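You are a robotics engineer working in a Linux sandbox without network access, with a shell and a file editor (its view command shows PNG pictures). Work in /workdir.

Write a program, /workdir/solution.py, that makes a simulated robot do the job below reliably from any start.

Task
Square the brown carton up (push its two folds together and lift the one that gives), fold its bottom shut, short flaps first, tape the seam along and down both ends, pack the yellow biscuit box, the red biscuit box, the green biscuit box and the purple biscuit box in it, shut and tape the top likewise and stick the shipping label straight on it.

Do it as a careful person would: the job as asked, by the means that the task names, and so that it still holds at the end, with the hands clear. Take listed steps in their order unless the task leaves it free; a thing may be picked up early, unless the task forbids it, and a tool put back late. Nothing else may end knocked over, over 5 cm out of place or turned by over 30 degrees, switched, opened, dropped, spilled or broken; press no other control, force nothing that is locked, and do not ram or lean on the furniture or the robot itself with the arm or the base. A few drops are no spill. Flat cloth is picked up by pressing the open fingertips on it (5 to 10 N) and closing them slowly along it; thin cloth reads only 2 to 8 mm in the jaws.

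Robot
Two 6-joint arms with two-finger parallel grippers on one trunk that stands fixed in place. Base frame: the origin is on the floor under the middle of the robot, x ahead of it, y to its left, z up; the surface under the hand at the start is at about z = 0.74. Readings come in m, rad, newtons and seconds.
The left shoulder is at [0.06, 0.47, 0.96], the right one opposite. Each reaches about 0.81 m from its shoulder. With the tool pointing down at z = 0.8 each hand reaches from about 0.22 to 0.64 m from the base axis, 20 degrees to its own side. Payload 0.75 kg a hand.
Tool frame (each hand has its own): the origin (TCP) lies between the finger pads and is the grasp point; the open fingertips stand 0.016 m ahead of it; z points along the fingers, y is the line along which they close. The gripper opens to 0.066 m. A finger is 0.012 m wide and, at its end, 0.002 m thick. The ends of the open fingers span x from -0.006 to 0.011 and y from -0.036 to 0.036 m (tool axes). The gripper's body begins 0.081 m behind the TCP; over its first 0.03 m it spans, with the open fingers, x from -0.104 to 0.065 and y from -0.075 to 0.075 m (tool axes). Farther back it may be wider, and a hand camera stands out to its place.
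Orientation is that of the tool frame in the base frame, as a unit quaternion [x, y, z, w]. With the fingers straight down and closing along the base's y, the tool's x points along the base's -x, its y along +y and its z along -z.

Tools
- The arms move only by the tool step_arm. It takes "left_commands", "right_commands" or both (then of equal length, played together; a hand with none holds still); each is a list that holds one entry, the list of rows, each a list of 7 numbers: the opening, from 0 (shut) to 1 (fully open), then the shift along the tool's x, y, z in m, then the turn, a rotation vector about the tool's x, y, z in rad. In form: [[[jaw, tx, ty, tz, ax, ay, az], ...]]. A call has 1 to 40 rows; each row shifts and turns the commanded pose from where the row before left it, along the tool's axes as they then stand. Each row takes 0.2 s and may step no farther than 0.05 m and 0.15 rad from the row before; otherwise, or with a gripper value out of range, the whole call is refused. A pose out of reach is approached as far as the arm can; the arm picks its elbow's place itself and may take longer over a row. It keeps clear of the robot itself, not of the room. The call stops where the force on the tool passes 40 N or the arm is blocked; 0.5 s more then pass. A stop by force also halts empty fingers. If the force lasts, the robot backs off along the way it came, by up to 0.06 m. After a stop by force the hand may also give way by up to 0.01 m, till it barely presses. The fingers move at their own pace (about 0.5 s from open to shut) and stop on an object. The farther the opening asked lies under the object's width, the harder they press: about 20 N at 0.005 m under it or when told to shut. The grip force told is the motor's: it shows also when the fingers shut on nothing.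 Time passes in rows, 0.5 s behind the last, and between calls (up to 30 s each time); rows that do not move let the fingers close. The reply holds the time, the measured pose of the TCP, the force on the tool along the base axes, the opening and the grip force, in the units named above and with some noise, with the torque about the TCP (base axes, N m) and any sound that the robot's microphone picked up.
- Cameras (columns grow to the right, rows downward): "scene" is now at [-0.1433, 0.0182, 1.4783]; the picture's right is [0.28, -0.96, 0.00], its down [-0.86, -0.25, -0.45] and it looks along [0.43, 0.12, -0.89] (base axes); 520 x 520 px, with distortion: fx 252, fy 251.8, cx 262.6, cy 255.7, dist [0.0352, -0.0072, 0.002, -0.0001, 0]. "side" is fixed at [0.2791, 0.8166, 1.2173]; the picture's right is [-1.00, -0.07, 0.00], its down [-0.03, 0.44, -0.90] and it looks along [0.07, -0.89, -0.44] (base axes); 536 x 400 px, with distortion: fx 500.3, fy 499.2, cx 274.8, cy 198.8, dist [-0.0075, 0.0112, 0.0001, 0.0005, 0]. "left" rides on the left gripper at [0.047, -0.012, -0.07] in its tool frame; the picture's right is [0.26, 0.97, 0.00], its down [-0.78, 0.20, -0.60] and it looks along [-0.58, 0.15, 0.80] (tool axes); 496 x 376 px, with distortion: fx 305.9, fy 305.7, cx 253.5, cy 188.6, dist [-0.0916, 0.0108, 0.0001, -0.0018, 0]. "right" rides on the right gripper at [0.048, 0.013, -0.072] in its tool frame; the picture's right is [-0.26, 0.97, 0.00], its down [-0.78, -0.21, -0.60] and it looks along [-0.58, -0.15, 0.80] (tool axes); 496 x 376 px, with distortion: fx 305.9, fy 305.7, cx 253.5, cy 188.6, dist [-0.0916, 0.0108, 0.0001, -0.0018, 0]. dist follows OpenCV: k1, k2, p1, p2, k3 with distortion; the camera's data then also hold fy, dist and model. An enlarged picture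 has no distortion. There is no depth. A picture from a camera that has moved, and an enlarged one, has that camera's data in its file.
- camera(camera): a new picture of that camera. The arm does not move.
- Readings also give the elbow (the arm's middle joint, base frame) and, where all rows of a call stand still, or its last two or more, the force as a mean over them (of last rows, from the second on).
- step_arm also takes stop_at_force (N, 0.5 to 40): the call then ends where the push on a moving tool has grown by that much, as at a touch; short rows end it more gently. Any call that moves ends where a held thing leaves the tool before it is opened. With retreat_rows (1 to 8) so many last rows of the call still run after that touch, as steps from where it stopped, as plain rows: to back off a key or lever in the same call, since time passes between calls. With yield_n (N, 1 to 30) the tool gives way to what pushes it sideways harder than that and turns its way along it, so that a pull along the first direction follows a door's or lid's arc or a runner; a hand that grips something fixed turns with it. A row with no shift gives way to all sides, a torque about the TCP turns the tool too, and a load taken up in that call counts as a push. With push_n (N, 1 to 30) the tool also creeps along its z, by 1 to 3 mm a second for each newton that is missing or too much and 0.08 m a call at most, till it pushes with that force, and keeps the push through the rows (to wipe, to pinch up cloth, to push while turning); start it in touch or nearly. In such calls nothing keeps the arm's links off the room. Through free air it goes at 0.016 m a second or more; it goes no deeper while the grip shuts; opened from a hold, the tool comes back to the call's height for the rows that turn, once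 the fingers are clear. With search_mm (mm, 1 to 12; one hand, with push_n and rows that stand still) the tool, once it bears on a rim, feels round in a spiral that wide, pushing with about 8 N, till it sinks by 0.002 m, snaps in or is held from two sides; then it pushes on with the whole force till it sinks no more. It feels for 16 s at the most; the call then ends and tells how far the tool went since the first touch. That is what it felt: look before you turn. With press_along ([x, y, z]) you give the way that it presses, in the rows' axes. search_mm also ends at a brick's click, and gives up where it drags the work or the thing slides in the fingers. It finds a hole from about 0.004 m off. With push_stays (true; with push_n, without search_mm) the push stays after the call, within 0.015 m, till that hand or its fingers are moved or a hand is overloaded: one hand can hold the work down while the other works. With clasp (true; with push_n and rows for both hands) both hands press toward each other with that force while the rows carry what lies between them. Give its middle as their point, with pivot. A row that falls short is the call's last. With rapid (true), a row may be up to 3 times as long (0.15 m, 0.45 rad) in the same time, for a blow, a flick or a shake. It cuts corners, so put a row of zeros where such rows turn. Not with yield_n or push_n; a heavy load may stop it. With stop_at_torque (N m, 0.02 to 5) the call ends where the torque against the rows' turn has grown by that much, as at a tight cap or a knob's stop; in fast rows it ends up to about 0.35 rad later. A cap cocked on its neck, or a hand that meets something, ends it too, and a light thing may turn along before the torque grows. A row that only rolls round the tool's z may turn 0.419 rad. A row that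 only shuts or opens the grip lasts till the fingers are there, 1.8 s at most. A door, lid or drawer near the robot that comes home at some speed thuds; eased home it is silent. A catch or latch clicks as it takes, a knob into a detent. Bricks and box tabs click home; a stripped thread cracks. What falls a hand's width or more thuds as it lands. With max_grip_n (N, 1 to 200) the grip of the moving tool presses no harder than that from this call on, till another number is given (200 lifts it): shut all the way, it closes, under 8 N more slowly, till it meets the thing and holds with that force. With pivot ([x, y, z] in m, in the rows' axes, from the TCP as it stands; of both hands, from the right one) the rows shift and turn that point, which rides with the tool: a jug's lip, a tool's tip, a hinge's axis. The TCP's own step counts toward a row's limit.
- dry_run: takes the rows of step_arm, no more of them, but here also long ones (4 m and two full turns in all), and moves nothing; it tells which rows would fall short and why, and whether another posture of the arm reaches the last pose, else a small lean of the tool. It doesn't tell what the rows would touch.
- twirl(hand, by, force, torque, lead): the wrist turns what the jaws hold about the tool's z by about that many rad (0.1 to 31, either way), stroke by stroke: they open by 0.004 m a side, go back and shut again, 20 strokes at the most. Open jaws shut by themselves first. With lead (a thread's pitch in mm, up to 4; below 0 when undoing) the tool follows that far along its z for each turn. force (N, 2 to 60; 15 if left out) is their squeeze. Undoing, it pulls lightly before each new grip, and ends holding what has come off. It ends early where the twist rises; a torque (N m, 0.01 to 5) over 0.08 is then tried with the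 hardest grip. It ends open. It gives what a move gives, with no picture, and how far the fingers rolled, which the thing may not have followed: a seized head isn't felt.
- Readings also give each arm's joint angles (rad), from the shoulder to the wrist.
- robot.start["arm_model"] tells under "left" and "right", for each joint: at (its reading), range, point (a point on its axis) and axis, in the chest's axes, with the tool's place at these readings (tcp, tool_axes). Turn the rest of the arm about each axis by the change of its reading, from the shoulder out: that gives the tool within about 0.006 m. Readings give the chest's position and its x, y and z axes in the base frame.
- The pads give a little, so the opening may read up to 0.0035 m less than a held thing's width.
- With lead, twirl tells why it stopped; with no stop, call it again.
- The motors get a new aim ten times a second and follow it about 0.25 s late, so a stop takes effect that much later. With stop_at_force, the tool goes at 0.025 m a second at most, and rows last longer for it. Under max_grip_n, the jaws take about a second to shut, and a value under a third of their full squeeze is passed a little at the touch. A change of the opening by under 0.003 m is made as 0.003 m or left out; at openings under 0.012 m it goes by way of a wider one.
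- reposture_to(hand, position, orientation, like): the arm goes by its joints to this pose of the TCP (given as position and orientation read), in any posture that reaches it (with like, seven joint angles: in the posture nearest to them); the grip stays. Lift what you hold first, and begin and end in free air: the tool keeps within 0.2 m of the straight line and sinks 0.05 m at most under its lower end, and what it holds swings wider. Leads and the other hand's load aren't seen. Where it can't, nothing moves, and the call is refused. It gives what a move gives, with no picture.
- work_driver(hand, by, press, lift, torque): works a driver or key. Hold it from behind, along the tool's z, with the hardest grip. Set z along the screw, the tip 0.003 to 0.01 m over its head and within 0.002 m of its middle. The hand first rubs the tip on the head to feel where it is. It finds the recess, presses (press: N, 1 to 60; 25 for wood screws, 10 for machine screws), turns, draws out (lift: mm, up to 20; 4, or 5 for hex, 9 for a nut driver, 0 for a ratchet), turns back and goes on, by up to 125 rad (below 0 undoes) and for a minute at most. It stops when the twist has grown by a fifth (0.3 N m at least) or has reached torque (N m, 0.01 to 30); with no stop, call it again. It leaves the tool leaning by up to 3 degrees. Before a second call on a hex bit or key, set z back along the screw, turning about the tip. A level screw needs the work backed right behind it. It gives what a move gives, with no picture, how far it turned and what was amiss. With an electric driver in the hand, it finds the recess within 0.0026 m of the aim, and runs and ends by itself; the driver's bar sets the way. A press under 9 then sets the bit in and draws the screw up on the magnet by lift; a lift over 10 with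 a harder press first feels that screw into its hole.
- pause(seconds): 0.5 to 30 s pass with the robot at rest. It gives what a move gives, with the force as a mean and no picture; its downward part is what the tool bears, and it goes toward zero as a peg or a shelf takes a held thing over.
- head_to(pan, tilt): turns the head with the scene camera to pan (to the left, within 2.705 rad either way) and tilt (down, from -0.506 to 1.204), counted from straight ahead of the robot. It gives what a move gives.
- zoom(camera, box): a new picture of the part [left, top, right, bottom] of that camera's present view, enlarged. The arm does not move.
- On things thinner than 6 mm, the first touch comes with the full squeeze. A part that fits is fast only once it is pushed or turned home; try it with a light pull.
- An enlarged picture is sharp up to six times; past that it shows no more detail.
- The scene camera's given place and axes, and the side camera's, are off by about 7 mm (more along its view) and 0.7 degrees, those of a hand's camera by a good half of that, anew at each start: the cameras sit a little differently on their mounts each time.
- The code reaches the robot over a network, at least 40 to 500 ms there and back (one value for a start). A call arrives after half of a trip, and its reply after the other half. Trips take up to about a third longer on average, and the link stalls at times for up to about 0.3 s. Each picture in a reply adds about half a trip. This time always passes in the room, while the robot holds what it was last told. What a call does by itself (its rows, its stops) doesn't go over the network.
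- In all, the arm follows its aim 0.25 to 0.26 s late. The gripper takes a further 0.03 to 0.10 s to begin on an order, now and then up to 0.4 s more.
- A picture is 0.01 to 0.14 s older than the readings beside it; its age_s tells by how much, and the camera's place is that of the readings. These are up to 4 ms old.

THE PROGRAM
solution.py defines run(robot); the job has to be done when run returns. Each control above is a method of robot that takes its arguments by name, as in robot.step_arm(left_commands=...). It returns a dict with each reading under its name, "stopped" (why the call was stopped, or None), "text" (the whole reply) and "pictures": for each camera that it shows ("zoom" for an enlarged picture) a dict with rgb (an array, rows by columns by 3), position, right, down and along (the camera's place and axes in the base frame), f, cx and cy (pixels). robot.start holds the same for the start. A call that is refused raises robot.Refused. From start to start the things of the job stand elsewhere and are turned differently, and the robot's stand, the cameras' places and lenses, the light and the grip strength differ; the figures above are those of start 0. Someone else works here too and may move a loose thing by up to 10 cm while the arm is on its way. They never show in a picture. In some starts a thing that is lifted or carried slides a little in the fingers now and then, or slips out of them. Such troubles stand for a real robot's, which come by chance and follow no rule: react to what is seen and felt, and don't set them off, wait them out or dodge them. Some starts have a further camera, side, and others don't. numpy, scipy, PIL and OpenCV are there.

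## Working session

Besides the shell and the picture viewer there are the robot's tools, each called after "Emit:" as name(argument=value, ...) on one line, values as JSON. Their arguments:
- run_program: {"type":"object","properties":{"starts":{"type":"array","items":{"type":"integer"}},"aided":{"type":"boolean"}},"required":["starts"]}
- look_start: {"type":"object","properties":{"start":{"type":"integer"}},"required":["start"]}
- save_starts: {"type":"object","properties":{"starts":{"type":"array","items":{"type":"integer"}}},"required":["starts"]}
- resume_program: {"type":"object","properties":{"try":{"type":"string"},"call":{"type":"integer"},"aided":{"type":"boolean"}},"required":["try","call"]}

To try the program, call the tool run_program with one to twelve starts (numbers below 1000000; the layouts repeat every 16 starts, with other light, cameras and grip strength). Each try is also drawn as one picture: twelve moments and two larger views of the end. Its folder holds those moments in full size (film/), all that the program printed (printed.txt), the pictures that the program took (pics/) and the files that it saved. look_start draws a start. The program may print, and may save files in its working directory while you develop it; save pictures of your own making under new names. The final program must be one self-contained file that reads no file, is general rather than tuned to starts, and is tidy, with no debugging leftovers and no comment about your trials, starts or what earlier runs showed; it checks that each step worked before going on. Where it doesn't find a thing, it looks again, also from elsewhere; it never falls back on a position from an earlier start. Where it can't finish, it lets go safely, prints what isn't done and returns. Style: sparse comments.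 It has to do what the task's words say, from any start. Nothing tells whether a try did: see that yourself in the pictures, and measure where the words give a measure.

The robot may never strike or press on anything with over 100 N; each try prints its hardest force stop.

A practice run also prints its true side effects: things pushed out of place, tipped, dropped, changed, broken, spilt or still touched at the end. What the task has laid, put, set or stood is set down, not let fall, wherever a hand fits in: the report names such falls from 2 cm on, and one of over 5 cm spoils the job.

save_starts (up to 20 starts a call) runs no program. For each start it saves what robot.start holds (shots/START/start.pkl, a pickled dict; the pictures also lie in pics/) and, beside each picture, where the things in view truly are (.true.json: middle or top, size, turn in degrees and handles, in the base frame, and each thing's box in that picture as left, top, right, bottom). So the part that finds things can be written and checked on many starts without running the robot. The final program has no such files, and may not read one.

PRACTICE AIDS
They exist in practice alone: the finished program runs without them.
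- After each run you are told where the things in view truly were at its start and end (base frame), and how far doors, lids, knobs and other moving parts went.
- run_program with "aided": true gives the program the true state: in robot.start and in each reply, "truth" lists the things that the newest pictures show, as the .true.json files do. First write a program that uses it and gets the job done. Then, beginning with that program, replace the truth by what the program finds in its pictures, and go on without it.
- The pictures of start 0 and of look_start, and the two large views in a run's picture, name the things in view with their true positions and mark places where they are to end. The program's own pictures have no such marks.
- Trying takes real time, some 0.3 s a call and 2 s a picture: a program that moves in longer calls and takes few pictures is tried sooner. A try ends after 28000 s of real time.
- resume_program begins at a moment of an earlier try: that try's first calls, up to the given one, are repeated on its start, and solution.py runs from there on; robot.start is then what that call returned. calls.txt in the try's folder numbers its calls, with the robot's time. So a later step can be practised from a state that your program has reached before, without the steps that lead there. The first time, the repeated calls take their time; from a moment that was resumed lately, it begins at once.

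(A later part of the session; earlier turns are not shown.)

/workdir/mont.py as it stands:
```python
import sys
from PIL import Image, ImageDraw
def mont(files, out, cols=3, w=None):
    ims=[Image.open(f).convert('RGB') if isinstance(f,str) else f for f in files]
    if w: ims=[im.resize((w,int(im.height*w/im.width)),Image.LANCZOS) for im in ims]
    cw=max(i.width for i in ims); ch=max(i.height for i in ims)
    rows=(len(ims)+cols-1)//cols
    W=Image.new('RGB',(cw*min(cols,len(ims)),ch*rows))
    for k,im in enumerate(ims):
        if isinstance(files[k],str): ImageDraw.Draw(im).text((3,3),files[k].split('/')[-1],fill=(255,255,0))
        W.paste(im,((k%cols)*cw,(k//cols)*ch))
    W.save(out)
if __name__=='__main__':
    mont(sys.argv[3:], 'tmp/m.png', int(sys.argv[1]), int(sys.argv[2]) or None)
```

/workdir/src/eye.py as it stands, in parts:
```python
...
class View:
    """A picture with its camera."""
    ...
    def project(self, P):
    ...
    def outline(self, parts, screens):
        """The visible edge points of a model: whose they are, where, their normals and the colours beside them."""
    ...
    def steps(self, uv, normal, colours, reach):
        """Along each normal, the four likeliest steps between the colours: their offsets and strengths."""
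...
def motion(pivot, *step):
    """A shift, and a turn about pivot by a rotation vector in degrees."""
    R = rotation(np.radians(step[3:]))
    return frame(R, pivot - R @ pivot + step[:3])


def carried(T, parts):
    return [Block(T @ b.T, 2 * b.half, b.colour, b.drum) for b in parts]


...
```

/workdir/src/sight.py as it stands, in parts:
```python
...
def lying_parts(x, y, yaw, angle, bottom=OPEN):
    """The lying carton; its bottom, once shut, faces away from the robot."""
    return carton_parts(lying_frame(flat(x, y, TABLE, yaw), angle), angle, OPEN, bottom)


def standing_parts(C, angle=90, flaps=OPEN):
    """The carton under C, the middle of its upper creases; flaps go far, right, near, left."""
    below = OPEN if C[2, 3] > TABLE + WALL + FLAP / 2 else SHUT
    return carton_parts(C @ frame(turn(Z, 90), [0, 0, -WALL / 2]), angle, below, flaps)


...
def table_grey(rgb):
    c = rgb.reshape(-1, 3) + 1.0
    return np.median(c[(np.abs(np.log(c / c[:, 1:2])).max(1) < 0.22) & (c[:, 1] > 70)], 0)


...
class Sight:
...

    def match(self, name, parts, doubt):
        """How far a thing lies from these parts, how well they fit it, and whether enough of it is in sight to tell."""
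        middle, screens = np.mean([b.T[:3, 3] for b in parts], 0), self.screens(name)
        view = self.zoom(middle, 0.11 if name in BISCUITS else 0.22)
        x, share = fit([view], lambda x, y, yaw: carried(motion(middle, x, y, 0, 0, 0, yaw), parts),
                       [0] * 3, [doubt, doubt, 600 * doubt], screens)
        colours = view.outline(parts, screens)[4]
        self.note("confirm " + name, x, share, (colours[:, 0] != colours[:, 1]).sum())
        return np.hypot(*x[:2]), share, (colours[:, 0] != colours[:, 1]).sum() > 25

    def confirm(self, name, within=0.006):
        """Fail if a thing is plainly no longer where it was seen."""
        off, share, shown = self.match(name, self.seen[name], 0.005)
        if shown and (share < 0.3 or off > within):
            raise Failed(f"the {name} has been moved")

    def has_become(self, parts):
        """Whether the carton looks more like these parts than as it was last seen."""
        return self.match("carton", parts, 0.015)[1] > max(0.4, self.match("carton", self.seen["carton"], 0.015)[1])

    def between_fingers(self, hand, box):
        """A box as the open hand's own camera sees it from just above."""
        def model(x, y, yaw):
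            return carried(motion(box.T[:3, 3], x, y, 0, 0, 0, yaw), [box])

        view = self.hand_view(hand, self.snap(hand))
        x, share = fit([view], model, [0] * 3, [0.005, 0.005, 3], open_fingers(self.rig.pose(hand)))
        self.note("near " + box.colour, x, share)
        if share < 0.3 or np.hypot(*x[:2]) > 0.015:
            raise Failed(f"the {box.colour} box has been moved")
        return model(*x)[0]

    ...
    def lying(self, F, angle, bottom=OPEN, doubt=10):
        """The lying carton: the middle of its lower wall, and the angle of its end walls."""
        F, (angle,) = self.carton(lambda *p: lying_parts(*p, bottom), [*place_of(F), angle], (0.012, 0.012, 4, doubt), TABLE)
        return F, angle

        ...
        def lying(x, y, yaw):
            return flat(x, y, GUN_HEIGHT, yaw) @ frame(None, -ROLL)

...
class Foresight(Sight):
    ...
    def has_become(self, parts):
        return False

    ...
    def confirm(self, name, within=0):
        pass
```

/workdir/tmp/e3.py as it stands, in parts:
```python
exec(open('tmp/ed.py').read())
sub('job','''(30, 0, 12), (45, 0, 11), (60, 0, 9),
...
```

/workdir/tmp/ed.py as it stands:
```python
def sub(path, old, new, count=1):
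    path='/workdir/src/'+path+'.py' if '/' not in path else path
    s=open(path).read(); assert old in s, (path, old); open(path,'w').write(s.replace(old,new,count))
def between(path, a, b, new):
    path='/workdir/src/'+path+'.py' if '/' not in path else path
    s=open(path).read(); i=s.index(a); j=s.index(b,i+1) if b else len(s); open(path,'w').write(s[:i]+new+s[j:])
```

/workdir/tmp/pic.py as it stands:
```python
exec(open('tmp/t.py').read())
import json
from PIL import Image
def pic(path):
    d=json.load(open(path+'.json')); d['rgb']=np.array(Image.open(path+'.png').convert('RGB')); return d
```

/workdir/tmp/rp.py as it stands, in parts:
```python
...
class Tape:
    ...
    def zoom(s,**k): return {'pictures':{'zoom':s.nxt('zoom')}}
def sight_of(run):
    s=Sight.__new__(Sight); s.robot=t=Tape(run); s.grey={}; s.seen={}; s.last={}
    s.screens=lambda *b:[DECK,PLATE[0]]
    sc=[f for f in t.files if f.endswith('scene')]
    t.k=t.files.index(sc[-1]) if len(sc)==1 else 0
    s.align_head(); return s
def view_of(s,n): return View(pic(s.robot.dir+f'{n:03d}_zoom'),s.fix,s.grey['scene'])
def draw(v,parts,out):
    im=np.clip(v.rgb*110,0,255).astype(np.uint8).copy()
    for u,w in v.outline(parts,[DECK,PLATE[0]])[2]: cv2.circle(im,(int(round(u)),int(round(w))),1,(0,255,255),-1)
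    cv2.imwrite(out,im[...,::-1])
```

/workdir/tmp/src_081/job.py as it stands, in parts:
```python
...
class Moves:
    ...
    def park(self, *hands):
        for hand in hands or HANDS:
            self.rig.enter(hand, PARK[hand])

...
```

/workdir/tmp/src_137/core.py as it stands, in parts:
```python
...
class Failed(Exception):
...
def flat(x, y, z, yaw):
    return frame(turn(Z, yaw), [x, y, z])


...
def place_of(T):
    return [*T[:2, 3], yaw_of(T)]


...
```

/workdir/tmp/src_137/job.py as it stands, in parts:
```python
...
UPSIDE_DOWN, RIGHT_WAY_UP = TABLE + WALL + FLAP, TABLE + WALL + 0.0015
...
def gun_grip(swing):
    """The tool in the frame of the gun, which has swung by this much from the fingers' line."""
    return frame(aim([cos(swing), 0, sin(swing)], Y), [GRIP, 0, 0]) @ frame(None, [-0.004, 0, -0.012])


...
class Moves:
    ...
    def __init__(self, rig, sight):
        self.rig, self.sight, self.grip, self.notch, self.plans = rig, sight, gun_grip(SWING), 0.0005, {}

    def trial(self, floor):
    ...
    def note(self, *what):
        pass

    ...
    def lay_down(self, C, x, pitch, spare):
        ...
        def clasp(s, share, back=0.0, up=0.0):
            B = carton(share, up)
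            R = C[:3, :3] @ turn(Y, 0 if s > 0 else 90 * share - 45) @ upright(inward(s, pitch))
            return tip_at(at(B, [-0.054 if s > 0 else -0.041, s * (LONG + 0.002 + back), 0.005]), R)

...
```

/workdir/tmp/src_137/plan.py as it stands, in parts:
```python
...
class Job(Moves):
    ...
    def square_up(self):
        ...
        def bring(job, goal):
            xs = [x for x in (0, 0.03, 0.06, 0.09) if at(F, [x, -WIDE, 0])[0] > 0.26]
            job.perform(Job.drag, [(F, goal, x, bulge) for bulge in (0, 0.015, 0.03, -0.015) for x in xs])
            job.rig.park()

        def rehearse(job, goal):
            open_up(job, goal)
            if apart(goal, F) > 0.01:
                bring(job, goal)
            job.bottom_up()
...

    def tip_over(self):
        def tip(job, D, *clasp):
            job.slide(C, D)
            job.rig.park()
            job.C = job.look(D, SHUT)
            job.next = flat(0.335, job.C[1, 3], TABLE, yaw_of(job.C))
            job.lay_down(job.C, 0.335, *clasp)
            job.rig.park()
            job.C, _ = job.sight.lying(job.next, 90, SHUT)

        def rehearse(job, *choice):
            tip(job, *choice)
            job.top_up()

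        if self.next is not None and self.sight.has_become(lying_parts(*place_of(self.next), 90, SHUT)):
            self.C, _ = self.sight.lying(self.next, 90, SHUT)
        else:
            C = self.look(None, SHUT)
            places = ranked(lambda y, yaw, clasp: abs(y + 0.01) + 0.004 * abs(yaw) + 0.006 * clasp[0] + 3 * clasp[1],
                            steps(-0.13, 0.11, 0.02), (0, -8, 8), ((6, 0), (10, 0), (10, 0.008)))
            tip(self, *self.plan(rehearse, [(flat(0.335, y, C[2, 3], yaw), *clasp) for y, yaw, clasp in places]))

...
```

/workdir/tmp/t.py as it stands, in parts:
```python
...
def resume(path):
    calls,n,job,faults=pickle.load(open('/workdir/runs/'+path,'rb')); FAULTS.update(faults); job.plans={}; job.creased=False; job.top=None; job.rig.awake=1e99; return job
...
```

View /workdir/tmp/m.png

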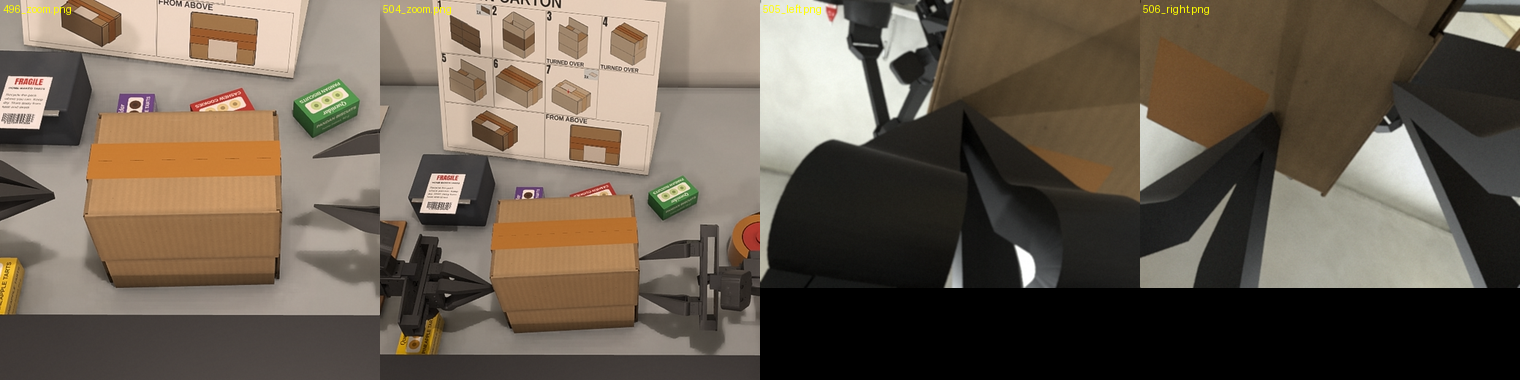

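```bash
cd /workdir && grep -H "clasped" runs/09[0-9]_start*/log.txt runs/1[0-3]*_start*/log.txt | sed 's/runs\///;s/\/log.txt://;s/_start/\//;s/ clasped: lag//' | cut -c1-100 | head -40; sed -n 118,427p src/core.py
```

```text
090/17  492 [1 -3 -1] [-1 2 3] o 0.0 49.8 0.336 -0.011 2 th90 
090/19  621 [1 0 -0] [-3 1 2] o 0.0 50.0 0.336 -0.012 4 th89 
090/22  460 [-0 -1 -2] [-1 3 -2] o 0.0 49.6 0.338 -0.008 11 th89 
090/23  427 [-1 -3 -2] [-1 2 -0] o 0.0 49.6 0.336 -0.012 2 th90  ft-4
090/24  428 [-3 -3 -1] [-2 4 1] o 0.0 49.3 0.339 -0.011 1 th89  ft-5
090/26  430 [-0 -2 -1] [-0 2 -0] o 0.0 49.8 0.335 -0.012 1 th90  ft-3
090/29  464 [-2 -2 -1] [-4 3 1] o 0.0 50.0 0.340 -0.013 0 th89  ft-4
090/31  468 [-5 -5 1] [-1 2 -3] o 0.0 50.0 0.337 0.084 2 th89  ft-3
096/32  541 [-1 0 -3] [-0 2 1] o 0.0 49.9 0.338 -0.012 2 th90 bb89 
096/33  455 [2 -2 -4] [-2 2 2] o 0.0 49.7 0.335 -0.010 2 th90 
096/34  442 [-4 -5 1] [-3 5 1] o 0.0 49.2 0.341 -0.012 0 th90  ft-5
096/36  439 [-1 -2 -2] [-0 3 -0] o 0.0 50.2 0.336 -0.049 3 th90 
096/37  432 [1 -0 -0] [-4 2 -1] o 0.0 49.8 0.339 -0.073 2 th90 
096/38  465 [-3 -3 -1] [-2 3 -1] o 0.0 49.1 0.340 -0.007 9 th90  ft-4
096/41  409 [3 -1 -1] [-1 3 1] o 0.0 50.0 0.336 -0.011 2 th90 
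096/43  486 [-0 -2 -2] [-1 2 -4] o 0.0 49.9 0.337 -0.011 2 th89  ft-4
096/44  477 [2 -1 -2] [-0 2 1] o 0.0 49.8 0.336 -0.011 3 th90 
096/46  405 [-2 -2 2] [-2 2 -2] o 0.0 49.9 0.342 0.064 4 th88 
111/48  473 [0 -1 -2] [2 2 -3] o 0.0 49.0 0.338 -0.009 -1 th92  ft-4
111/49  455 [-1 -2 -0] [-4 2 -0] o 0.0 49.8 0.335 -0.009 2 th90 
111/50  452 [1 -1 -2] [0 1 -1] o 0.0 49.8 0.335 -0.012 2 th90 
111/51  408 [-3 -3 -0] [-5 0 -2] o 0.0 49.3 0.339 -0.011 1 th90  ft-5
111/54  463 [-1 -4 0] [-2 3 -1] o 0.0 49.5 0.338 -0.010 10 th90 
111/55  453 [2 -1 -2] [0 1 -1] o 0.0 49.9 0.333 -0.009 2 th90 
111/56  534 [1 -2 0] [-2 3 3] o 0.0 49.8 0.339 -0.013 2 th90 
111/58  637 [-4 -2 -2] [-3 3 -2] o 0.0 48.4 0.338 -0.013 1 th90  ft-4
111/59  574 [1 -3 -0] [-1 -0 1] o 0.0 49.9 0.334 -0.014 0 th90 lb91 rb91
111/61  452 [-2 -3 -2] [-2 3 0] o 0.0 49.5 0.341 -0.011 2 th89  ft-4
111/63  479 [-3 -2 -5] [4 0 -1] o 0.0 49.5 0.334 0.088 -1 th92  ft-4
124/84  437 [-1 -1 -3] [-0 3 1] o 0.0 49.9 0.341 -0.052 1 th90 

DOWN = aim(-Z, Y)
PARK = {"left": frame(DOWN, [0.27, 0.5, 1.06]), "right": frame(DOWN, [0.27, -0.52, 1.06])}
SHOULDER = {"left": np.array([0.06, 0.47, 0.96]), "right": np.array([0.06, -0.47, 0.96])}
UPPER, FORE, WRIST, CROOK = np.hypot(0.3, 0.06), 0.3, 0.1997, np.arctan2(0.06, 0.3)
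STIFFNESS = np.array([85, 250, 220, 65, 130, 10])
LIMITS = np.array([[-3.054, 3.054], [-1.815, 1.221], [0.035, 3.106], [-3.054, 3.054], [-1.832, 2.199], [-3.054, 3.054]])
# How each arm truly differs from what its readings assume: at its base, in its joints' zeros and at its tool.
FAULTLESS = np.eye(4), np.zeros(6), np.eye(4)
FAULTS = dict.fromkeys(HANDS, FAULTLESS)


def postures(hand, T):
    """The sets of six joint angles that give a tool pose, limits aside."""
    s = 1.0 if hand == "right" else -1.0
    base, zero, tool = FAULTS[hand]
    T = inv(base) @ T @ inv(tool)
    x, y, z = (T[:3, 3] - WRIST * T[:3, 2] - SHOULDER[hand]).tolist()
    head, r, d = atan2(y, x), hypot(x, y), hypot(x, y, z)
    if not abs(UPPER - FORE) < d < UPPER + FORE:
        return []
    lean = atan2(r, z) - acos((UPPER ** 2 + d * d - FORE ** 2) / (2 * UPPER * d))
    down, out = UPPER * cos(degrees(lean)) - z, r - UPPER * sin(degrees(lean))
    axes = np.array([[-down * x, -down * y, -out * r], [-y * FORE, x * FORE, 0], [out * x, out * y, -down * r]]) / (r * FORE)
    M = (axes @ T[:3, :3]).tolist()
    bend, a, b = acos(max(-1, min(1, M[2][2]))), atan2(M[1][2], M[0][2]), atan2(M[2][1], -M[2][0])
    arm = s * head, lean - CROOK, atan2(down, out) + pi / 2 - lean + CROOK
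    return list(wrap(np.array([(*arm, s * a, bend, s * b), (*arm, s * (a + pi), -bend, s * (b + pi))]) - zero, 2 * pi))


def joints_for(hand, T, near):
    """The posture for T that follows on from near, or None."""
    options = [near + wrap(q - near, 2 * np.pi) for q in postures(hand, T)]
    return min(options, key=lambda q: np.abs(q - near)[3:].sum(), default=None)


def pose_for(hand, q, faults=None):
    s = 1.0 if hand == "right" else -1.0
    base, zero, tool = faults or FAULTS[hand]
    head, lean, elbow, roll, pitch, spin = np.degrees(q + zero) * [s, 1, 1, s, 1, s]
    upper = turn(Z, head) @ turn(Y, lean)
    fore = upper @ turn(Y, elbow)
    R = fore @ turn(Z, roll) @ turn(Y, pitch) @ turn(Z, spin)
    return base @ frame(R, SHOULDER[hand] + upper @ [0.06, 0, 0.3] + FORE * fore[:, 2] + WRIST * R[:, 2]) @ tool


def yielding(hand, q, force):
    """How far the joints' aim has to lead for the fingertips to push with this force."""
    tips = [at(pose_for(hand, q + d), [0, 0, TIP]) for d in np.vstack([np.zeros(6), 1e-4 * np.eye(6)])]
    return (np.array(tips[1:]) - tips[0]) @ force / (1e-4 * STIFFNESS)


def slack(q):
    return -1.0 if q is None else min((q - LIMITS[:, 0]).min(), (LIMITS[:, 1] - q).min())


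def between(A, B, step=0.02, swing=0.1):
    n = max(np.linalg.norm(B[:3, 3] - A[:3, 3]) / step, np.linalg.norm(rotvec(A[:3, :3].T @ B[:3, :3])) / swing)
    n = max(1, int(np.ceil(n - 1e-6)))
    return [blend(A, B, (k + 1) / n) for k in range(n)]


def margin(hand, path, q):
    """How far a path stays from the joint limits and a straight wrist, and its last posture."""
    worst = 1.0
    for A, B in zip(path[:1] + path, path):
        for T in between(A, B, 0.03, 0.15):
            last, q = q, joints_for(hand, T, q)
            if q is None or worst < 0:
                return -1.0, last
            worst = min(worst, slack(q), abs(q[4]) - 0.12, 0.6 - np.abs(q - last).max())
    return worst, q


def best_posture(hand, path):
    """The posture to begin a path in, and the margin that it keeps."""
    rated = [(margin(hand, path, q)[0], q) for q in postures(hand, path[0])]
    return max(rated, key=lambda r: min(r[0], 0.25) - 0.02 * abs(r[1][3]), default=(-1.0, None))


class Arm:
    """One arm's aim, and the lead that its command needs to overcome joint friction."""

    def __init__(self, hand):
        self.hand, self.jaw = hand, 1.0
        self.band = np.array([[-6, -18, -4, -6, -5, -6], [6, 6, 12, 6, 4, 6]]) * 1e-3

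    def rebase(self, pose, q, told=None):
        self.goal, self.cmd = pose, told
        self.q, self.lead, self.push = q, np.zeros(6), np.zeros(3)

    def command(self, T, q=None, push=None):
        q = joints_for(self.hand, T, self.q) if q is None else q
        self.lead = np.clip(self.lead + 6 * (q - self.q), *self.band)
        self.push = self.push if push is None else push
        lead = self.lead + (yielding(self.hand, q, self.push) if self.push.any() else 0)
        last, self.goal, self.q, self.cmd = self.cmd, T, q, pose_for(self.hand, q + lead, FAULTLESS)
        D = inv(last) @ self.cmd
        over = max(np.linalg.norm(D[:3, 3]) / 0.0495, np.linalg.norm(rotvec(D[:3, :3])) / 0.1485)
        if over > 1:
            self.cmd = blend(last, self.cmd, 1 / over)
            D = inv(last) @ self.cmd
        return [float(v) for v in (self.jaw, *D[:3, 3], *rotvec(D[:3, :3]))]

    def learn(self, measured, retry):
        miss = wrap(self.q - joints_for(self.hand, measured, self.q), 2 * np.pi)
        for j, e in enumerate(np.clip(miss, -0.02, 0.02)):
            for side in (0, 1):
                if abs(self.lead[j] - self.band[side, j]) < 5e-4:
                    self.band[side, j] += e * (0.9 if retry else 0.4)
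                    self.band[1 - side, j] += 0.25 * e
                    break
            if self.band[1, j] - self.band[0, j] < 0.004:
                self.band[:, j] = self.band[:, j].mean() + np.array([-0.002, 0.002])
            if retry and abs(e) > (0.0012 if j < 3 else 0.003):
                self.lead[j] = self.band[int(e > 0), j]


class Rig:
    """The two arms, commanded by poses in the base frame."""

    floor = -0.6

    def __init__(self, robot):
        self.robot = robot
        self.reply, self.sounds, self.awake = robot.start, "", time.monotonic()
        self.room, self.in_the_way = {"deck": DECK}, set()
        self.load = {h: [] for h in HANDS}
        self.arms = {h: Arm(h) for h in HANDS}
        FAULTS.update(dict.fromkeys(HANDS, FAULTLESS))
        self.rebase(*HANDS)

    def told(self, hand):
        return frame(Rot.from_quat(self.reply[hand + "_orientation"]).as_matrix(), self.reply[hand + "_position"])

    def pose(self, hand):
        q = self.joints(hand)
        return self.told(hand) @ inv(pose_for(hand, q, FAULTLESS)) @ pose_for(hand, q)

    def tip(self, hand):
        return at(self.pose(hand), [0, 0, TIP])

    def goal(self, hand):
        return self.arms[hand].goal

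    def lag(self, hand):
        return at(self.goal(hand), [0, 0, TIP]) - self.tip(hand)

    def step(self, **commands):
        self.reply = self.robot.step_arm(**commands)
        self.sounds += "".join(line for line in self.reply["text"].split("\n") if line.startswith("heard"))

    def listen(self):
        """What has been heard since the last time."""
        sounds, self.sounds = self.sounds, ""
        return sounds

    def pause(self, seconds):
        self.reply = self.robot.pause(seconds=seconds)

    def keep_awake(self):
        """Keeps the link to the robot in use during long thought."""
        if time.monotonic() - self.awake > 60:
            self.pause(0.5)
            self.awake = time.monotonic()

    def joints(self, hand):
        return np.delete(np.array(self.reply[hand + "_joint angles"]), 2)

    def opening(self, hand):
        return self.reply[hand + "_opening"]

    def check_grip(self, hand, what, least, most):
        if not least <= self.opening(hand) <= most:
            raise Failed(f"the {what} is not in the {hand} hand")

    def move(self, left=None, right=None, speed=0.2, spin=0.65, jaw=None, push=None, rest=0):
        """Play both hands through their poses together; jaw and push map a hand to its new opening and force."""
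        paths = {h: list(np.reshape(p, (-1, 4, 4))) for h, p in zip(HANDS, (left, right)) if p is not None}
        for h, width in (jaw or {}).items():
            self.arms[h].jaw = width
        for h in [*(jaw or {}), *(push or {})]:
            paths.setdefault(h, [self.goal(h)])
        steps = {h: [self.goal(h)] for h in paths}
        for i in range(max(map(len, paths.values()))):
            ends = {h: (steps[h][-1], p[min(i, len(p) - 1)]) for h, p in paths.items()}
            n = max(max(np.linalg.norm(B[:3, 3] - A[:3, 3]) / min(0.2 * speed, 0.042),
                        np.linalg.norm(rotvec(A[:3, :3].T @ B[:3, :3])) / min(0.2 * spin, 0.135))
                    for A, B in ends.values())
            n = max(1, int(np.ceil(n - 1e-6)))
            for h, (A, B) in ends.items():
                steps[h] += [blend(A, B, (k + 1) / n) for k in range(n)]
        pushes = {h: (self.arms[h].push, np.array((push or {}).get(h, self.arms[h].push), float)) for h in steps}
        rise = max(int(np.linalg.norm(b - a) / 4) + 1 for a, b in pushes.values())
        steps = {h: s[1:] + s[-1:] * (rise + 1 - len(s)) for h, s in steps.items()}
        pushes = {h: list(np.linspace(a, b, len(steps[h]) + 1)[1:]) + [b] * rest for h, (a, b) in pushes.items()}
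        self.play({h: s + s[-1:] * rest for h, s in steps.items()}, pushes)

    def play(self, steps, pushes):
        for h, s in steps.items():
            q = self.arms[h].q
            for T in s:
                q = joints_for(h, T, q)
                if slack(q) < 0:
                    raise Failed(f"the {h} hand cannot reach {np.round(T[:3, 3], 2)}")
        for first in range(0, len(next(iter(steps.values()))), 40):
            rows = {h + "_commands": [[self.arms[h].command(T, push=f) for T, f in list(zip(s, pushes[h]))[first:first + 40]]]
                    for h, s in steps.items()}
            self.step(**rows)
            why = self.halted(steps)
            if why or max(np.linalg.norm(self.lag(h)) for h in steps) > 0.075:
                self.rebase(*(HANDS if self.reply["stopped"] else steps))
                raise Failed(why or "a hand was held back")

    def go(self, hand, path=None, **options):
        for name in ("jaw", "push"):
            if name in options:
                options[name] = {hand: options[name]}
        self.move(**{hand: path}, **options)

    def enter(self, hand, path):
        """Through free air to the first pose of a path, in a posture that can follow all of it."""
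        path = list(np.reshape(path, (-1, 4, 4)))
        arm = self.arms[hand]
        rated = [(margin(hand, path, q)[0], q) for q in postures(hand, path[0])]
        rated = sorted((r for r in rated if r[0] > 0), key=lambda r: 0.03 * np.abs(r[1] - arm.q).max() - min(r[0], 0.15))
        if not rated:
            raise Failed(f"the {hand} hand cannot follow its way from {np.round(path[0][:3, 3], 2)}")
        self.travel(hand, rated[0][1])

    def travel(self, hand, end):
        arm = self.arms[hand]
        shape = np.vstack([hand_points(frame(), max(arm.jaw, self.opening(hand) / 0.066)), *(b.points() for b in self.load[hand])])
        for _ in range(3):
            way = free_way(hand, arm.q, end, shape, [*self.room.values(), *self.blocks(OTHER[hand])])
            for first in range(0, len(way), 40):
                rows = [arm.command(pose_for(hand, q), q) for q in way[first:first + 40]]
                self.step(**{hand + "_commands": [rows]})
                if self.halted([hand]) or np.abs(self.joints(hand) - arm.q).max() > 0.4:
                    break
            else:
                return
            self.rebase(*(HANDS if self.reply["stopped"] else [hand]))
            if abs(arm.q[4]) < 0.15 and not self.reply["stopped"]:
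                self.bend_wrist(hand, 0.3 * np.sign(end[4]))
        raise Failed(f"the {hand} arm did not get to {np.round(pose_for(hand, end)[:3, 3], 2)}")

    def bend_wrist(self, hand, pitch):
        """Rows can fall short at a straight wrist; a move by the joints gets past it."""
        q = self.joints(hand)
        q[4] = pitch
        T = pose_for(hand, q, FAULTLESS)
        with suppress(self.robot.Refused):
            self.reply = self.robot.reposture_to(hand=hand, position=T[:3, 3].tolist(), like=np.insert(q, 2, 0).tolist(),
                                                 orientation=Rot.from_matrix(T[:3, :3]).as_quat().tolist())
        self.rebase(hand)

    def parked(self, hand):
        return np.allclose(self.goal(hand), PARK[hand], atol=0.05)

    def park(self, *hands):
        for hand in hands or HANDS:
            if not self.parked(hand):
                self.enter(hand, PARK[hand])

    def rate(self, value, what):
        """Announce how much room a move leaves."""

    def fits(self, block):
        """Announce where the carton is about to be."""
        self.room["carton"] = block

    def blocks(self, hand):
        """The room that a hand takes up, with its forearm and its load."""
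        arm = self.arms[hand]
        return [*carried(arm.goal, HAND + self.load[hand]), forearm(hand, arm.q)]

    def halted(self, hands):
        """Why the last call did not end as planned, or None."""
        short = [h for h in hands if f"{h} hand out of reach" in self.reply["text"]]
        return self.reply["stopped"] or (f"the {short[0]} hand fell short" if short else None)

    def rebase(self, *hands):
        """Make the measured poses the commanded ones, here as on the robot."""
        for h in hands:
            self.arms[h].rebase(self.pose(h), self.joints(h), self.told(h))

    def settle(self, *hands, within=0.0012, tries=3):
        """In free air, trim the command until the hands stand where they were aimed."""
        for n in range(tries + 1):
            off = [h for h in hands if np.linalg.norm(self.lag(h)) > within]
            if not off or n == tries:
                break
            for h in off:
                self.arms[h].learn(self.pose(h), retry=True)
            self.move(**{h: self.goal(h) for h in off}, rest=1)

    def feel(self, *hands):
        """Lower the hands in small steps until each bears on something."""
        free = {h: self.lag(h)[2] for h in hands}
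        for _ in range(14):
            going = [h for h in hands if free[h] - self.lag(h)[2] < 0.003]
            if not going:
                return
            self.move(**{h: shifted(self.goal(h), -0.0015 * Z) for h in going}, rest=1)
        raise Failed("the fingers met nothing")

    def place(self, left=None, right=None, within=0.0012, **options):
        self.move(left, right, rest=1, **options)
        self.settle(*[h for h, p in zip(HANDS, (left, right)) if p is not None], within=within)
```

```bash
cd /workdir && cat > tmp/y4.py <<'EOF'
exec(open('tmp/rp.py').read())
s=sight_of('137_start111')
C=flat(0.3375,0.0895,UPSIDE_DOWN,4); parts=standing_parts(C,90,SHUT)
for n,h in ((505,'left'),(506,'right')):
    p=pic(f'runs/138_start111/pics/{n}_{h}'); print(h,p['position'],p['along'])
    v=View(p,grey=table_grey(p['rgb'])); draw(v,parts,f'tmp/a{n}.png')
for n in (463,468,515,520):
    h='left' if n in (463,515) else 'right'
    p=pic(f'runs/137_start111/pics/{n}_{h}'); print(n,p['position'],p['along'])
v=View(pic('runs/138_start111/pics/504_zoom'),s.fix,s.grey['scene']); 
im=pic('runs/138_start111/pics/504_zoom')['rgb'].copy()
for P,c in (([0.228,0.178,0.862],(255,0,0)),(at(C,[-0.054,LONG+0.002,-WALL/2+0.005]),(0,255,0))):
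    u,w=v.project(np.array(P)); cv2.circle(im,(int(u),int(w)),2,c,-1)
cv2.imwrite('tmp/a504.png',cv2.resize(im[280:480,50:250,::-1],None,fx=3,fy=3,interpolation=cv2.INTER_CUBIC))
EOF
python3 tmp/y4.py; python3 mont.py 3 450 tmp/a504.png tmp/a505.png tmp/a506.png; cat runs/138_start111/printed.txt | head -3
```

```text
left [0.2265, 0.2724, 0.8224] [0.0587, -0.8599, 0.507]
right [0.3114, -0.1098, 0.8217] [-0.2329, 0.856, 0.4617]
463 [0.0937, 0.2079, 1.0699] [0.5359, -0.4244, -0.7299]
468 [0.552, -0.2976, 1.0183] [-0.621, 0.4199, -0.6619]
515 [0.2769, 0.2326, 1.0491] [0.1455, -0.6645, -0.733]
520 [0.2018, 0.0502, 1.0515] [0.5797, 0.1722, -0.7964]
left [0.23, 0.1938, 0.8634] [0.543, 0.493, -0.522, 0.435] [-3.5, 14.8, 7.7] 0.0
right [0.2926, -0.0332, 0.8604] [0.664, -0.308, -0.245, -0.636] [-3.6, -17.3, 6.1] 0.0502
{'name': 'brown carton', 'centre': [0.268, 0.086, 0.854], 'yaw': -86.0, 'tilt': 90}
```

View /workdir/tmp/m.png

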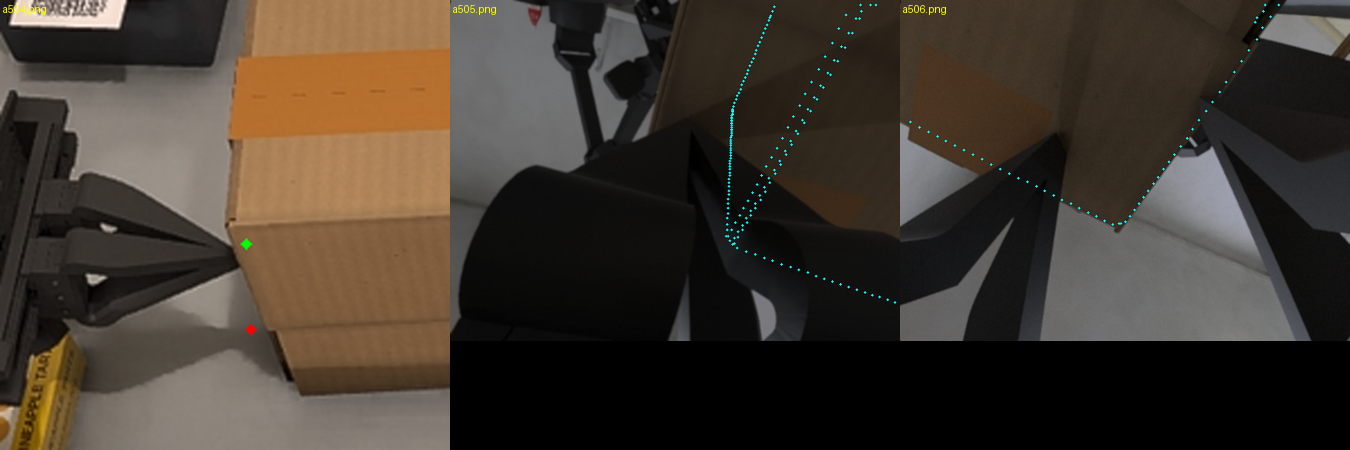

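```bash
cd /workdir && python3 - <<'EOF'
exec(open('tmp/ed.py').read())
sub('job','''at(B, [-0.054 if s > 0 else -0.041, s * (LONG + 0.002 + back), 0.005])''','''at(B, [self.inset - (0.054 if s > 0 else 0.041), s * (LONG + 0.002 + back), 0.005])''')
sub('job','''        self.rig, self.sight, self.grip, self.notch, self.plans = rig, sight, gun_grip(SWING), 0.0005, {}
''','''        self.rig, self.sight, self.plans = rig, sight, {}
        self.grip, self.notch, self.inset = gun_grip(SWING), 0.0005, 0.0
''')
EOF
cat > tmp/y5.py <<'EOF'
exec(open('tmp/rp.py').read())
import sys,time
if sys.argv[1]=='fit':
    s=sight_of('137_start111')
    for n in (508,510):
        v=view_of(s,n)
        print([np.round(np.r_[fit([v],lambda *p:lying_parts(*p,SHUT),[0.335+dx,0.09,y,90],(0.012,0.012,4,10),[DECK])],2) for dx in (0,.04,.08) for y in (0,)])
        print(fit([v],lambda x,y,yaw:standing_parts(flat(x,y,UPSIDE_DOWN,yaw),90,SHUT),[0.39,0.09,4],(0.012,0.012,4),[DECK]))
for cp in sys.argv[2:]:
    out=[]
    for inset in (0,0.005,0.01,0.015):
        j=resume(f'111_start{cp}/cp5.pkl'); j.inset=inset; j.next=None; j.label_yaw=None
        r=ev(j,Job.tip_over); out.append('%.2f %s %s'%(r[0],r[1][:14],len(r[2].rig.in_the_way)))
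    print(cp,out,flush=True)
EOF
export OMP_NUM_THREADS=1 OPENBLAS_NUM_THREADS=1; (timeout 200 python3 tmp/y5.py fit 48 49 50 63 > tmp/y5a.txt 2>&1 & timeout 200 python3 tmp/y5.py no 54 56 59 61 > tmp/y5b.txt 2>&1; wait); cat tmp/y5a.txt tmp/y5b.txt
```

```text
[array([ 0.34,  0.09,  3.96, 90.28,  0.2 ]), array([ 0.38,  0.1 ,  3.91, 88.41,  0.11]), array([ 0.43,  0.09,  3.93, 89.36,  0.5 ])]
(array([0.389, 0.09 , 4.585]), 0.7633809058370412)
[array([ 0.34,  0.09,  4.26, 89.85,  0.23]), array([ 0.38,  0.1 ,  3.87, 88.54,  0.11]), array([ 0.43,  0.09,  3.8 , 89.55,  0.49])]
(array([0.389, 0.09 , 4.537]), 0.7417432131426247)
48 ['0.60 R/roll 0', '0.44 R/roll 0', '0.14 L/label 0', '0.02 L/label 0']
49 ['0.88 L/label 0', '1.00  0', '0.82 R/roll 0', '0.99 R/roll 0']
50 ['1.00  0', '1.00  0', '1.00  0', '1.00  0']
63 ['1.00  0', '1.00  0', '1.00  0', '0.79 R/roll 0']
54 ['0.88 L/label 0', '0.46 L/label 0', '0.42 R/roll 0', '0.05 R/roll 0']
56 ['1.00  0', '1.00  0', '1.00  0', '1.00  0']
59 ['1.00  0', '1.00  0', '1.00  0', '1.00  0']
61 ['1.00  0', '1.00  0', '1.00  0', '1.00  0']
```

```bash
cd /workdir && python3 - <<'EOF'
exec(open('tmp/ed.py').read())
between('sight','    def has_become(self, parts):','    def between_fingers','''    def has_become(self, parts, expected=False):
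        """Whether the carton, wherever nearby it may be, looks more like these parts than as it was last seen."""
        def best(model, reach):
            return max(fit([view], lambda x, y, yaw: carried(motion(middle, x, y, 0, 0, 0, yaw), model), [*shift, 0], (0.015, 0.015, 8), screens)[1]
                       for shift in product(steps(-reach, reach, 0.04), repeat=2))

        middle, screens = np.mean([b.T[:3, 3] for b in parts], 0), self.screens("carton")
        view = self.zoom(middle, 0.24)
        return best(parts, 0.02) > 0.6 or best(parts, 0.08) > max(0.4, best(self.seen["carton"], 0.08))

''')
sub('sight','''    def has_become(self, parts):
        return False
''','''    def has_become(self, parts, expected=False):
        return expected
''')
between('sight','    def match(self, name, parts, doubt):','    def has_become','''    def confirm(self, name, within=0.006):
        """Fail if a thing is plainly no longer where it was seen."""
        parts, screens = self.seen[name], self.screens(name)
        middle = np.mean([b.T[:3, 3] for b in parts], 0)
        view = self.zoom(middle, 0.11 if name in BISCUITS else 0.22)
        x, share = fit([view], lambda x, y, yaw: carried(motion(middle, x, y, 0, 0, 0, yaw), parts), [0] * 3, [0.005, 0.005, 3], screens)
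        colours = view.outline(parts, screens)[4]
        self.note("confirm " + name, x, share, (colours[:, 0] != colours[:, 1]).sum())
        if (colours[:, 0] != colours[:, 1]).sum() > 25 and (share < 0.3 or np.hypot(*x[:2]) > within):
            raise Failed(f"the {name} has been moved")

''')
sub('plan','''            job.rig.park()
            job.C, _ = job.sight.lying(job.next, 90, SHUT)
''','''            job.rig.park()
            if not lies(job, True):
                job.inset = min(job.inset + 0.005, 0.01)
                raise Failed("the carton did not tip over")
            job.C, _ = job.sight.lying(job.next, 90, SHUT)
''')
sub('plan','''    def tip_over(self):
''','''    def tip_over(self):
        def lies(job, expected):
            return job.sight.has_become(lying_parts(*place_of(job.next), 90, SHUT), expected)

''')
sub('plan','''self.sight.has_become(lying_parts(*place_of(self.next), 90, SHUT)):''','''lies(self, False):''')
EOF
grep -n "\.match(\|def steps" -A2 src/*.py; cat > tmp/y6.py <<'EOF'
exec(open('tmp/rp.py').read())
import time
s=sight_of('137_start111'); s.robot.hold=s.robot.dir+'508_zoom'; s.seen['carton']=standing_parts(flat(0.335,0.09,UPSIDE_DOWN,4),90,SHUT)
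t=time.time(); print(s.has_become(lying_parts(0.335,0.09,4,90,SHUT)),time.time()-t)
for run,n,C,fl in (('131_start98',None,None,None),): pass
EOF
python3 tmp/y6.py; sed -n '/    def square(/,/    def stand(/p' src/job.py; grep -n "SQUARING" -B1 -A4 src/job.py | head -14; grep -n "stop" runs/137_start118/calls.txt | head
```

```text
src/core.py:50:def steps(first, last, step):
src/core.py-51-    return np.arange(first, last + step / 2, step)
src/core.py-52-
--
src/eye.py:84:    def steps(self, uv, normal, colours, reach):
src/eye.py-85-        """Along each normal, the four likeliest steps between the colours: their offsets and strengths."""
src/eye.py-86-        t = np.arange(-reach - 4, reach + 5)
False 9.623514413833618
    def square(self, F, start, travel, x, forward):
        """Push the two folds together, lift the right one and take the end walls well past upright; it moves right by travel."""
        rig, table, shut = self.rig, {1: 0.0, -1: 0.0}, start < 10
        # A corner of a leaning fingertip can wedge in the crease; rolling the hand twists it out.
        roll = min(1.5 * forward, 30)
        # The left fingertip jams if it slides on the table, so the carton comes to it and only later moves right.
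        aside, still = 0.012 * shut, max(start, 20)

        def fold(s, angle, tilt=0.0, back=0.0, up=0.0, roll=0.0):
            moved = (travel * cos(start) + aside) * (1 - cos(np.clip(angle, still, 90)) / cos(still)) - aside
            y, z = s * back - LONG - moved, table[s] + up + 0.003
            if s > 0:
                R = leaning(max(34, angle - tilt - 45), forward) @ turn(Z, roll)
                return F @ tip_at([x, y + 2 * LONG * cos(tilt), z + 2 * LONG * sin(tilt) - (0.003 if angle < 30 else 0.0015)], R, -0.0015)
            p = [0, y - 2 * WIDE * cos(angle - tilt), z + 2 * WIDE * sin(angle - tilt) + self.notch]
            return F @ tip_at(p, leaning(-max(14, tilt + 8)), -0.033)

        def tips():
            return np.array([at(inv(F) @ rig.pose(hand), [0, side, TIP]) for hand, side in zip(HANDS, (-0.0015, -0.033))])

        def diagonal(angle):
            return 2 * np.array([0, LONG + WIDE * cos(angle), -WIDE * sin(angle)])

        def beside(s, angle, up):
            return fold(s, angle, 0, 0.012 - s * aside, up)

        def press(angle, tilt, force, up=0.0):
            """Returns by how much the fingertips are nearer to each other than the folds should be."""
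            along, down = F[:3, :3] @ turn(X, tilt) @ unit(diagonal(angle)), Z * (tilt > 0)
            push = {"left": -force * along - down - np.interp(angle, (13, 30), (5, 0)) * Z, "right": force * along - down}
            rig.move(fold(1, angle, tilt), fold(-1, angle, tilt, 0, up), speed=0.05, push=push)
            if angle in (30, 75, 137): self.note(f"{angle}")
            return np.linalg.norm(diagonal(angle)) - np.linalg.norm(np.subtract(*tips()))

        def withdraw(*way):
            self.both(fold, *way, speed=0.04, push=squeeze(F, 0))
            self.both(fold, (way[-1][0], 0, 0.04, 0.05), speed=0.1)
            rig.park()

        def give_up():
            """The left fingertip may be wedged in its fold; it twists out while the right one holds the carton down."""
            press(start, 0, 3)
            rig.move(push=squeeze(F, 0))
            pin = F @ tip_at([0, -0.2, table[-1] + 0.008], leaning(-6), -0.033)
            rig.go("right", [fold(-1, start, 0, 0.012), fold(-1, start, 0, 0.012, 0.025), shifted(pin, 0.03 * Z), pin], speed=0.06)
            rig.go("right", push=-12 * Z, rest=1)
            others = [block for name, block in rig.room.items() if name != "carton"]
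            twist = max(30, -30, 15, 0, key=lambda a: gap(hand_points(fold(1, start, 0, 0.02, 0, a), 0), others, False, 0.012))
            rig.go("left", [fold(1, start, 0, back, 0, twist) for back in (0.002, 0.02)], speed=0.03, rest=1)
            self.lift_off("right")
            withdraw((start, 0, 0.02, 0.04))

        length = 0.191 + 0.134 * cos(start) + aside
        rig.fits(part(F, [0, aside / 2 - WIDE * cos(start), 0.005], [0.227, length, 0.01]))
        rig.move(jaw={"left": 0, "right": 1})
        self.enter_both(beside, (start, 0.1), (start, 0))
        self.both(beside, (start, 0.018), speed=0.08, rest=1)
        rig.settle(*HANDS, within=0.002)
        self.sight.confirm("carton")
        trim = 0.0
        if shut:
            rig.move(beside(1, 0, 0.008), beside(-1, 0, 0.003), speed=0.03, rest=1)
            rig.feel(*HANDS)
            table = dict(zip(table, tips()[:, 2]))
            self.note("felt", 1000 * tips()[:, 2])
            self.both(beside, (start, 0.004), (start, 0), speed=0.03, push={"left": -3 * Z}, rest=1)
            for back in (0.02, 0.017, 0.014, 0.008, 0.002):
                rig.go("right", fold(-1, start, 0, back, trim), speed=0.03, rest=1)
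                trim += 0.8 * np.clip(rig.lag("right")[2] - trim, -0.003, 0.003)
        else:
            rig.place(beside(1, start, 0), beside(-1, start, 0), speed=0.03)
        play = press(start, 0, 5, trim)
        for stage in [stage for stage in SQUARING if stage[0] > start + 1]:
            ahead = press(*stage) - play
            self.note("ahead", stage[0], 1000 * ahead)
            if shut and 30 <= stage[0] <= 60 and not -0.55 * (0.334 - np.linalg.norm(diagonal(stage[0]))) < ahead < 0.015:
                self.notch = np.clip(self.notch - 0.0013 * np.sign(ahead), -0.002, 0.002)
                give_up()
                raise Failed("the carton did not open")
        rig.pause(6)
        for stage in ((120, 21, 4), (105, 11, 2), (90, 3, 0)):
            press(*stage)
        rig.fits(part(F, [0, -travel * cos(start), 0.07], [0.227, 0.21, 0.14]))
        withdraw((88, 0, 0.002, 0.002, roll), (82, 0, 0.006, 0.002, roll), (78, 0, 0.03, 0.002))
        return F @ frame(None, [0, -travel * cos(start), 0])

    def stand(self, K, C, pitch=41):
7-# The end walls' angle, the tilt that keeps the left one off the hand, and the squeeze that the creases need.
8:SQUARING = ((6, 0, 8), (7.5, 0, 20), (13, 0, 19), (20, 0, 13), (30, 0.5, 12), (45, 1.3, 11), (60, 2, 9),
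9-            (75, 4, 8), (90, 8, 7), (105, 15, 6.5), (120, 25, 6), (137, 36, 6.5))
10-# Ways to take a box: tilt, side tilt, yaw, offset along it and which end is which.
11-PACKING = ranked(lambda tilt, side, yaw, offset, end: abs(tilt - 18) + 1.2 * abs(side) + 1.2 * abs(yaw) - 600 * offset,
12-                 (18, 10, 25), (0, -8, 8, -15, 15), (0, -10, 10), (0.018, 0.011), (0, 180))
--
304-        play = press(start, 0, 5, trim)
305:        for stage in [stage for stage in SQUARING if stage[0] > start + 1]:
306-            ahead = press(*stage) - play
307-            self.note("ahead", stage[0], 1000 * ahead)
308-            if shut and 30 <= stage[0] <= 60 and not -0.55 * (0.334 - np.linalg.norm(diagonal(stage[0]))) < ahead < 0.015:
309-                self.notch = np.clip(self.notch - 0.0013 * np.sign(ahead), -0.002, 0.002)
```

```bash
cd /workdir && ./B 'watch=False, tries=4, stop=7, trace=True'; sed -n '150,215p' runs/137_start118/calls.txt | awk '{printf "%s %s %s| ", $1,$2,substr($4,1,4)}'
```

```text
150 264.2 step| 151 268.7 step| 152 272.8 step| 153 274.5 step| 154 274.7 zoom| 155 276.5 step| 156 277.6 step| 157 278.7 step| 158 279.8 step| 159 281.0 step| 160 282.1 step| 161 283.3 step| 162 284.4 step| 163 285.7 step| 164 287.5 step| 165 288.6 step| 166 289.8 step| 167 290.9 step| 168 292.1 step| 169 293.2 step| 170 297.8 step| 171 301.9 step| 172 302.1 zoom| 173 302.8 zoom| 174 303.2 zoom| 175 303.6 zoom| 176 304.1 zoom| 177 304.5 zoom| 178 304.9 zoom| 179 306.4 paus| 180 308.1 step| 181 312.6 step| 182 316.8 step| 183 318.6 step| 184 319.8 step| 185 320.9 step| 186 321.1 zoom| 187 322.9 step| 188 324.1 step| 189 325.2 step| 190 326.4 step| 191 327.5 step| 192 328.6 step| 193 329.8 step| 194 330.9 step| 195 332.1 step| 196 333.2 step| 197 334.7 step| 198 336.5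 step| 199 337.6 step| 200 338.7 step| 201 339.8 step| 202 344.4 step| 203 348.6 step| 204 348.8 zoom| 205 349.4 zoom| 206 349.8 zoom| 207 350.2 zoom| 208 350.6 zoom| 209 351.1 zoom| 210 351.6 zoom| 211 353.9 step| 212 359.5 step| 213 362.4 step| 214 364.5 step| 215 365.6 step| 
```

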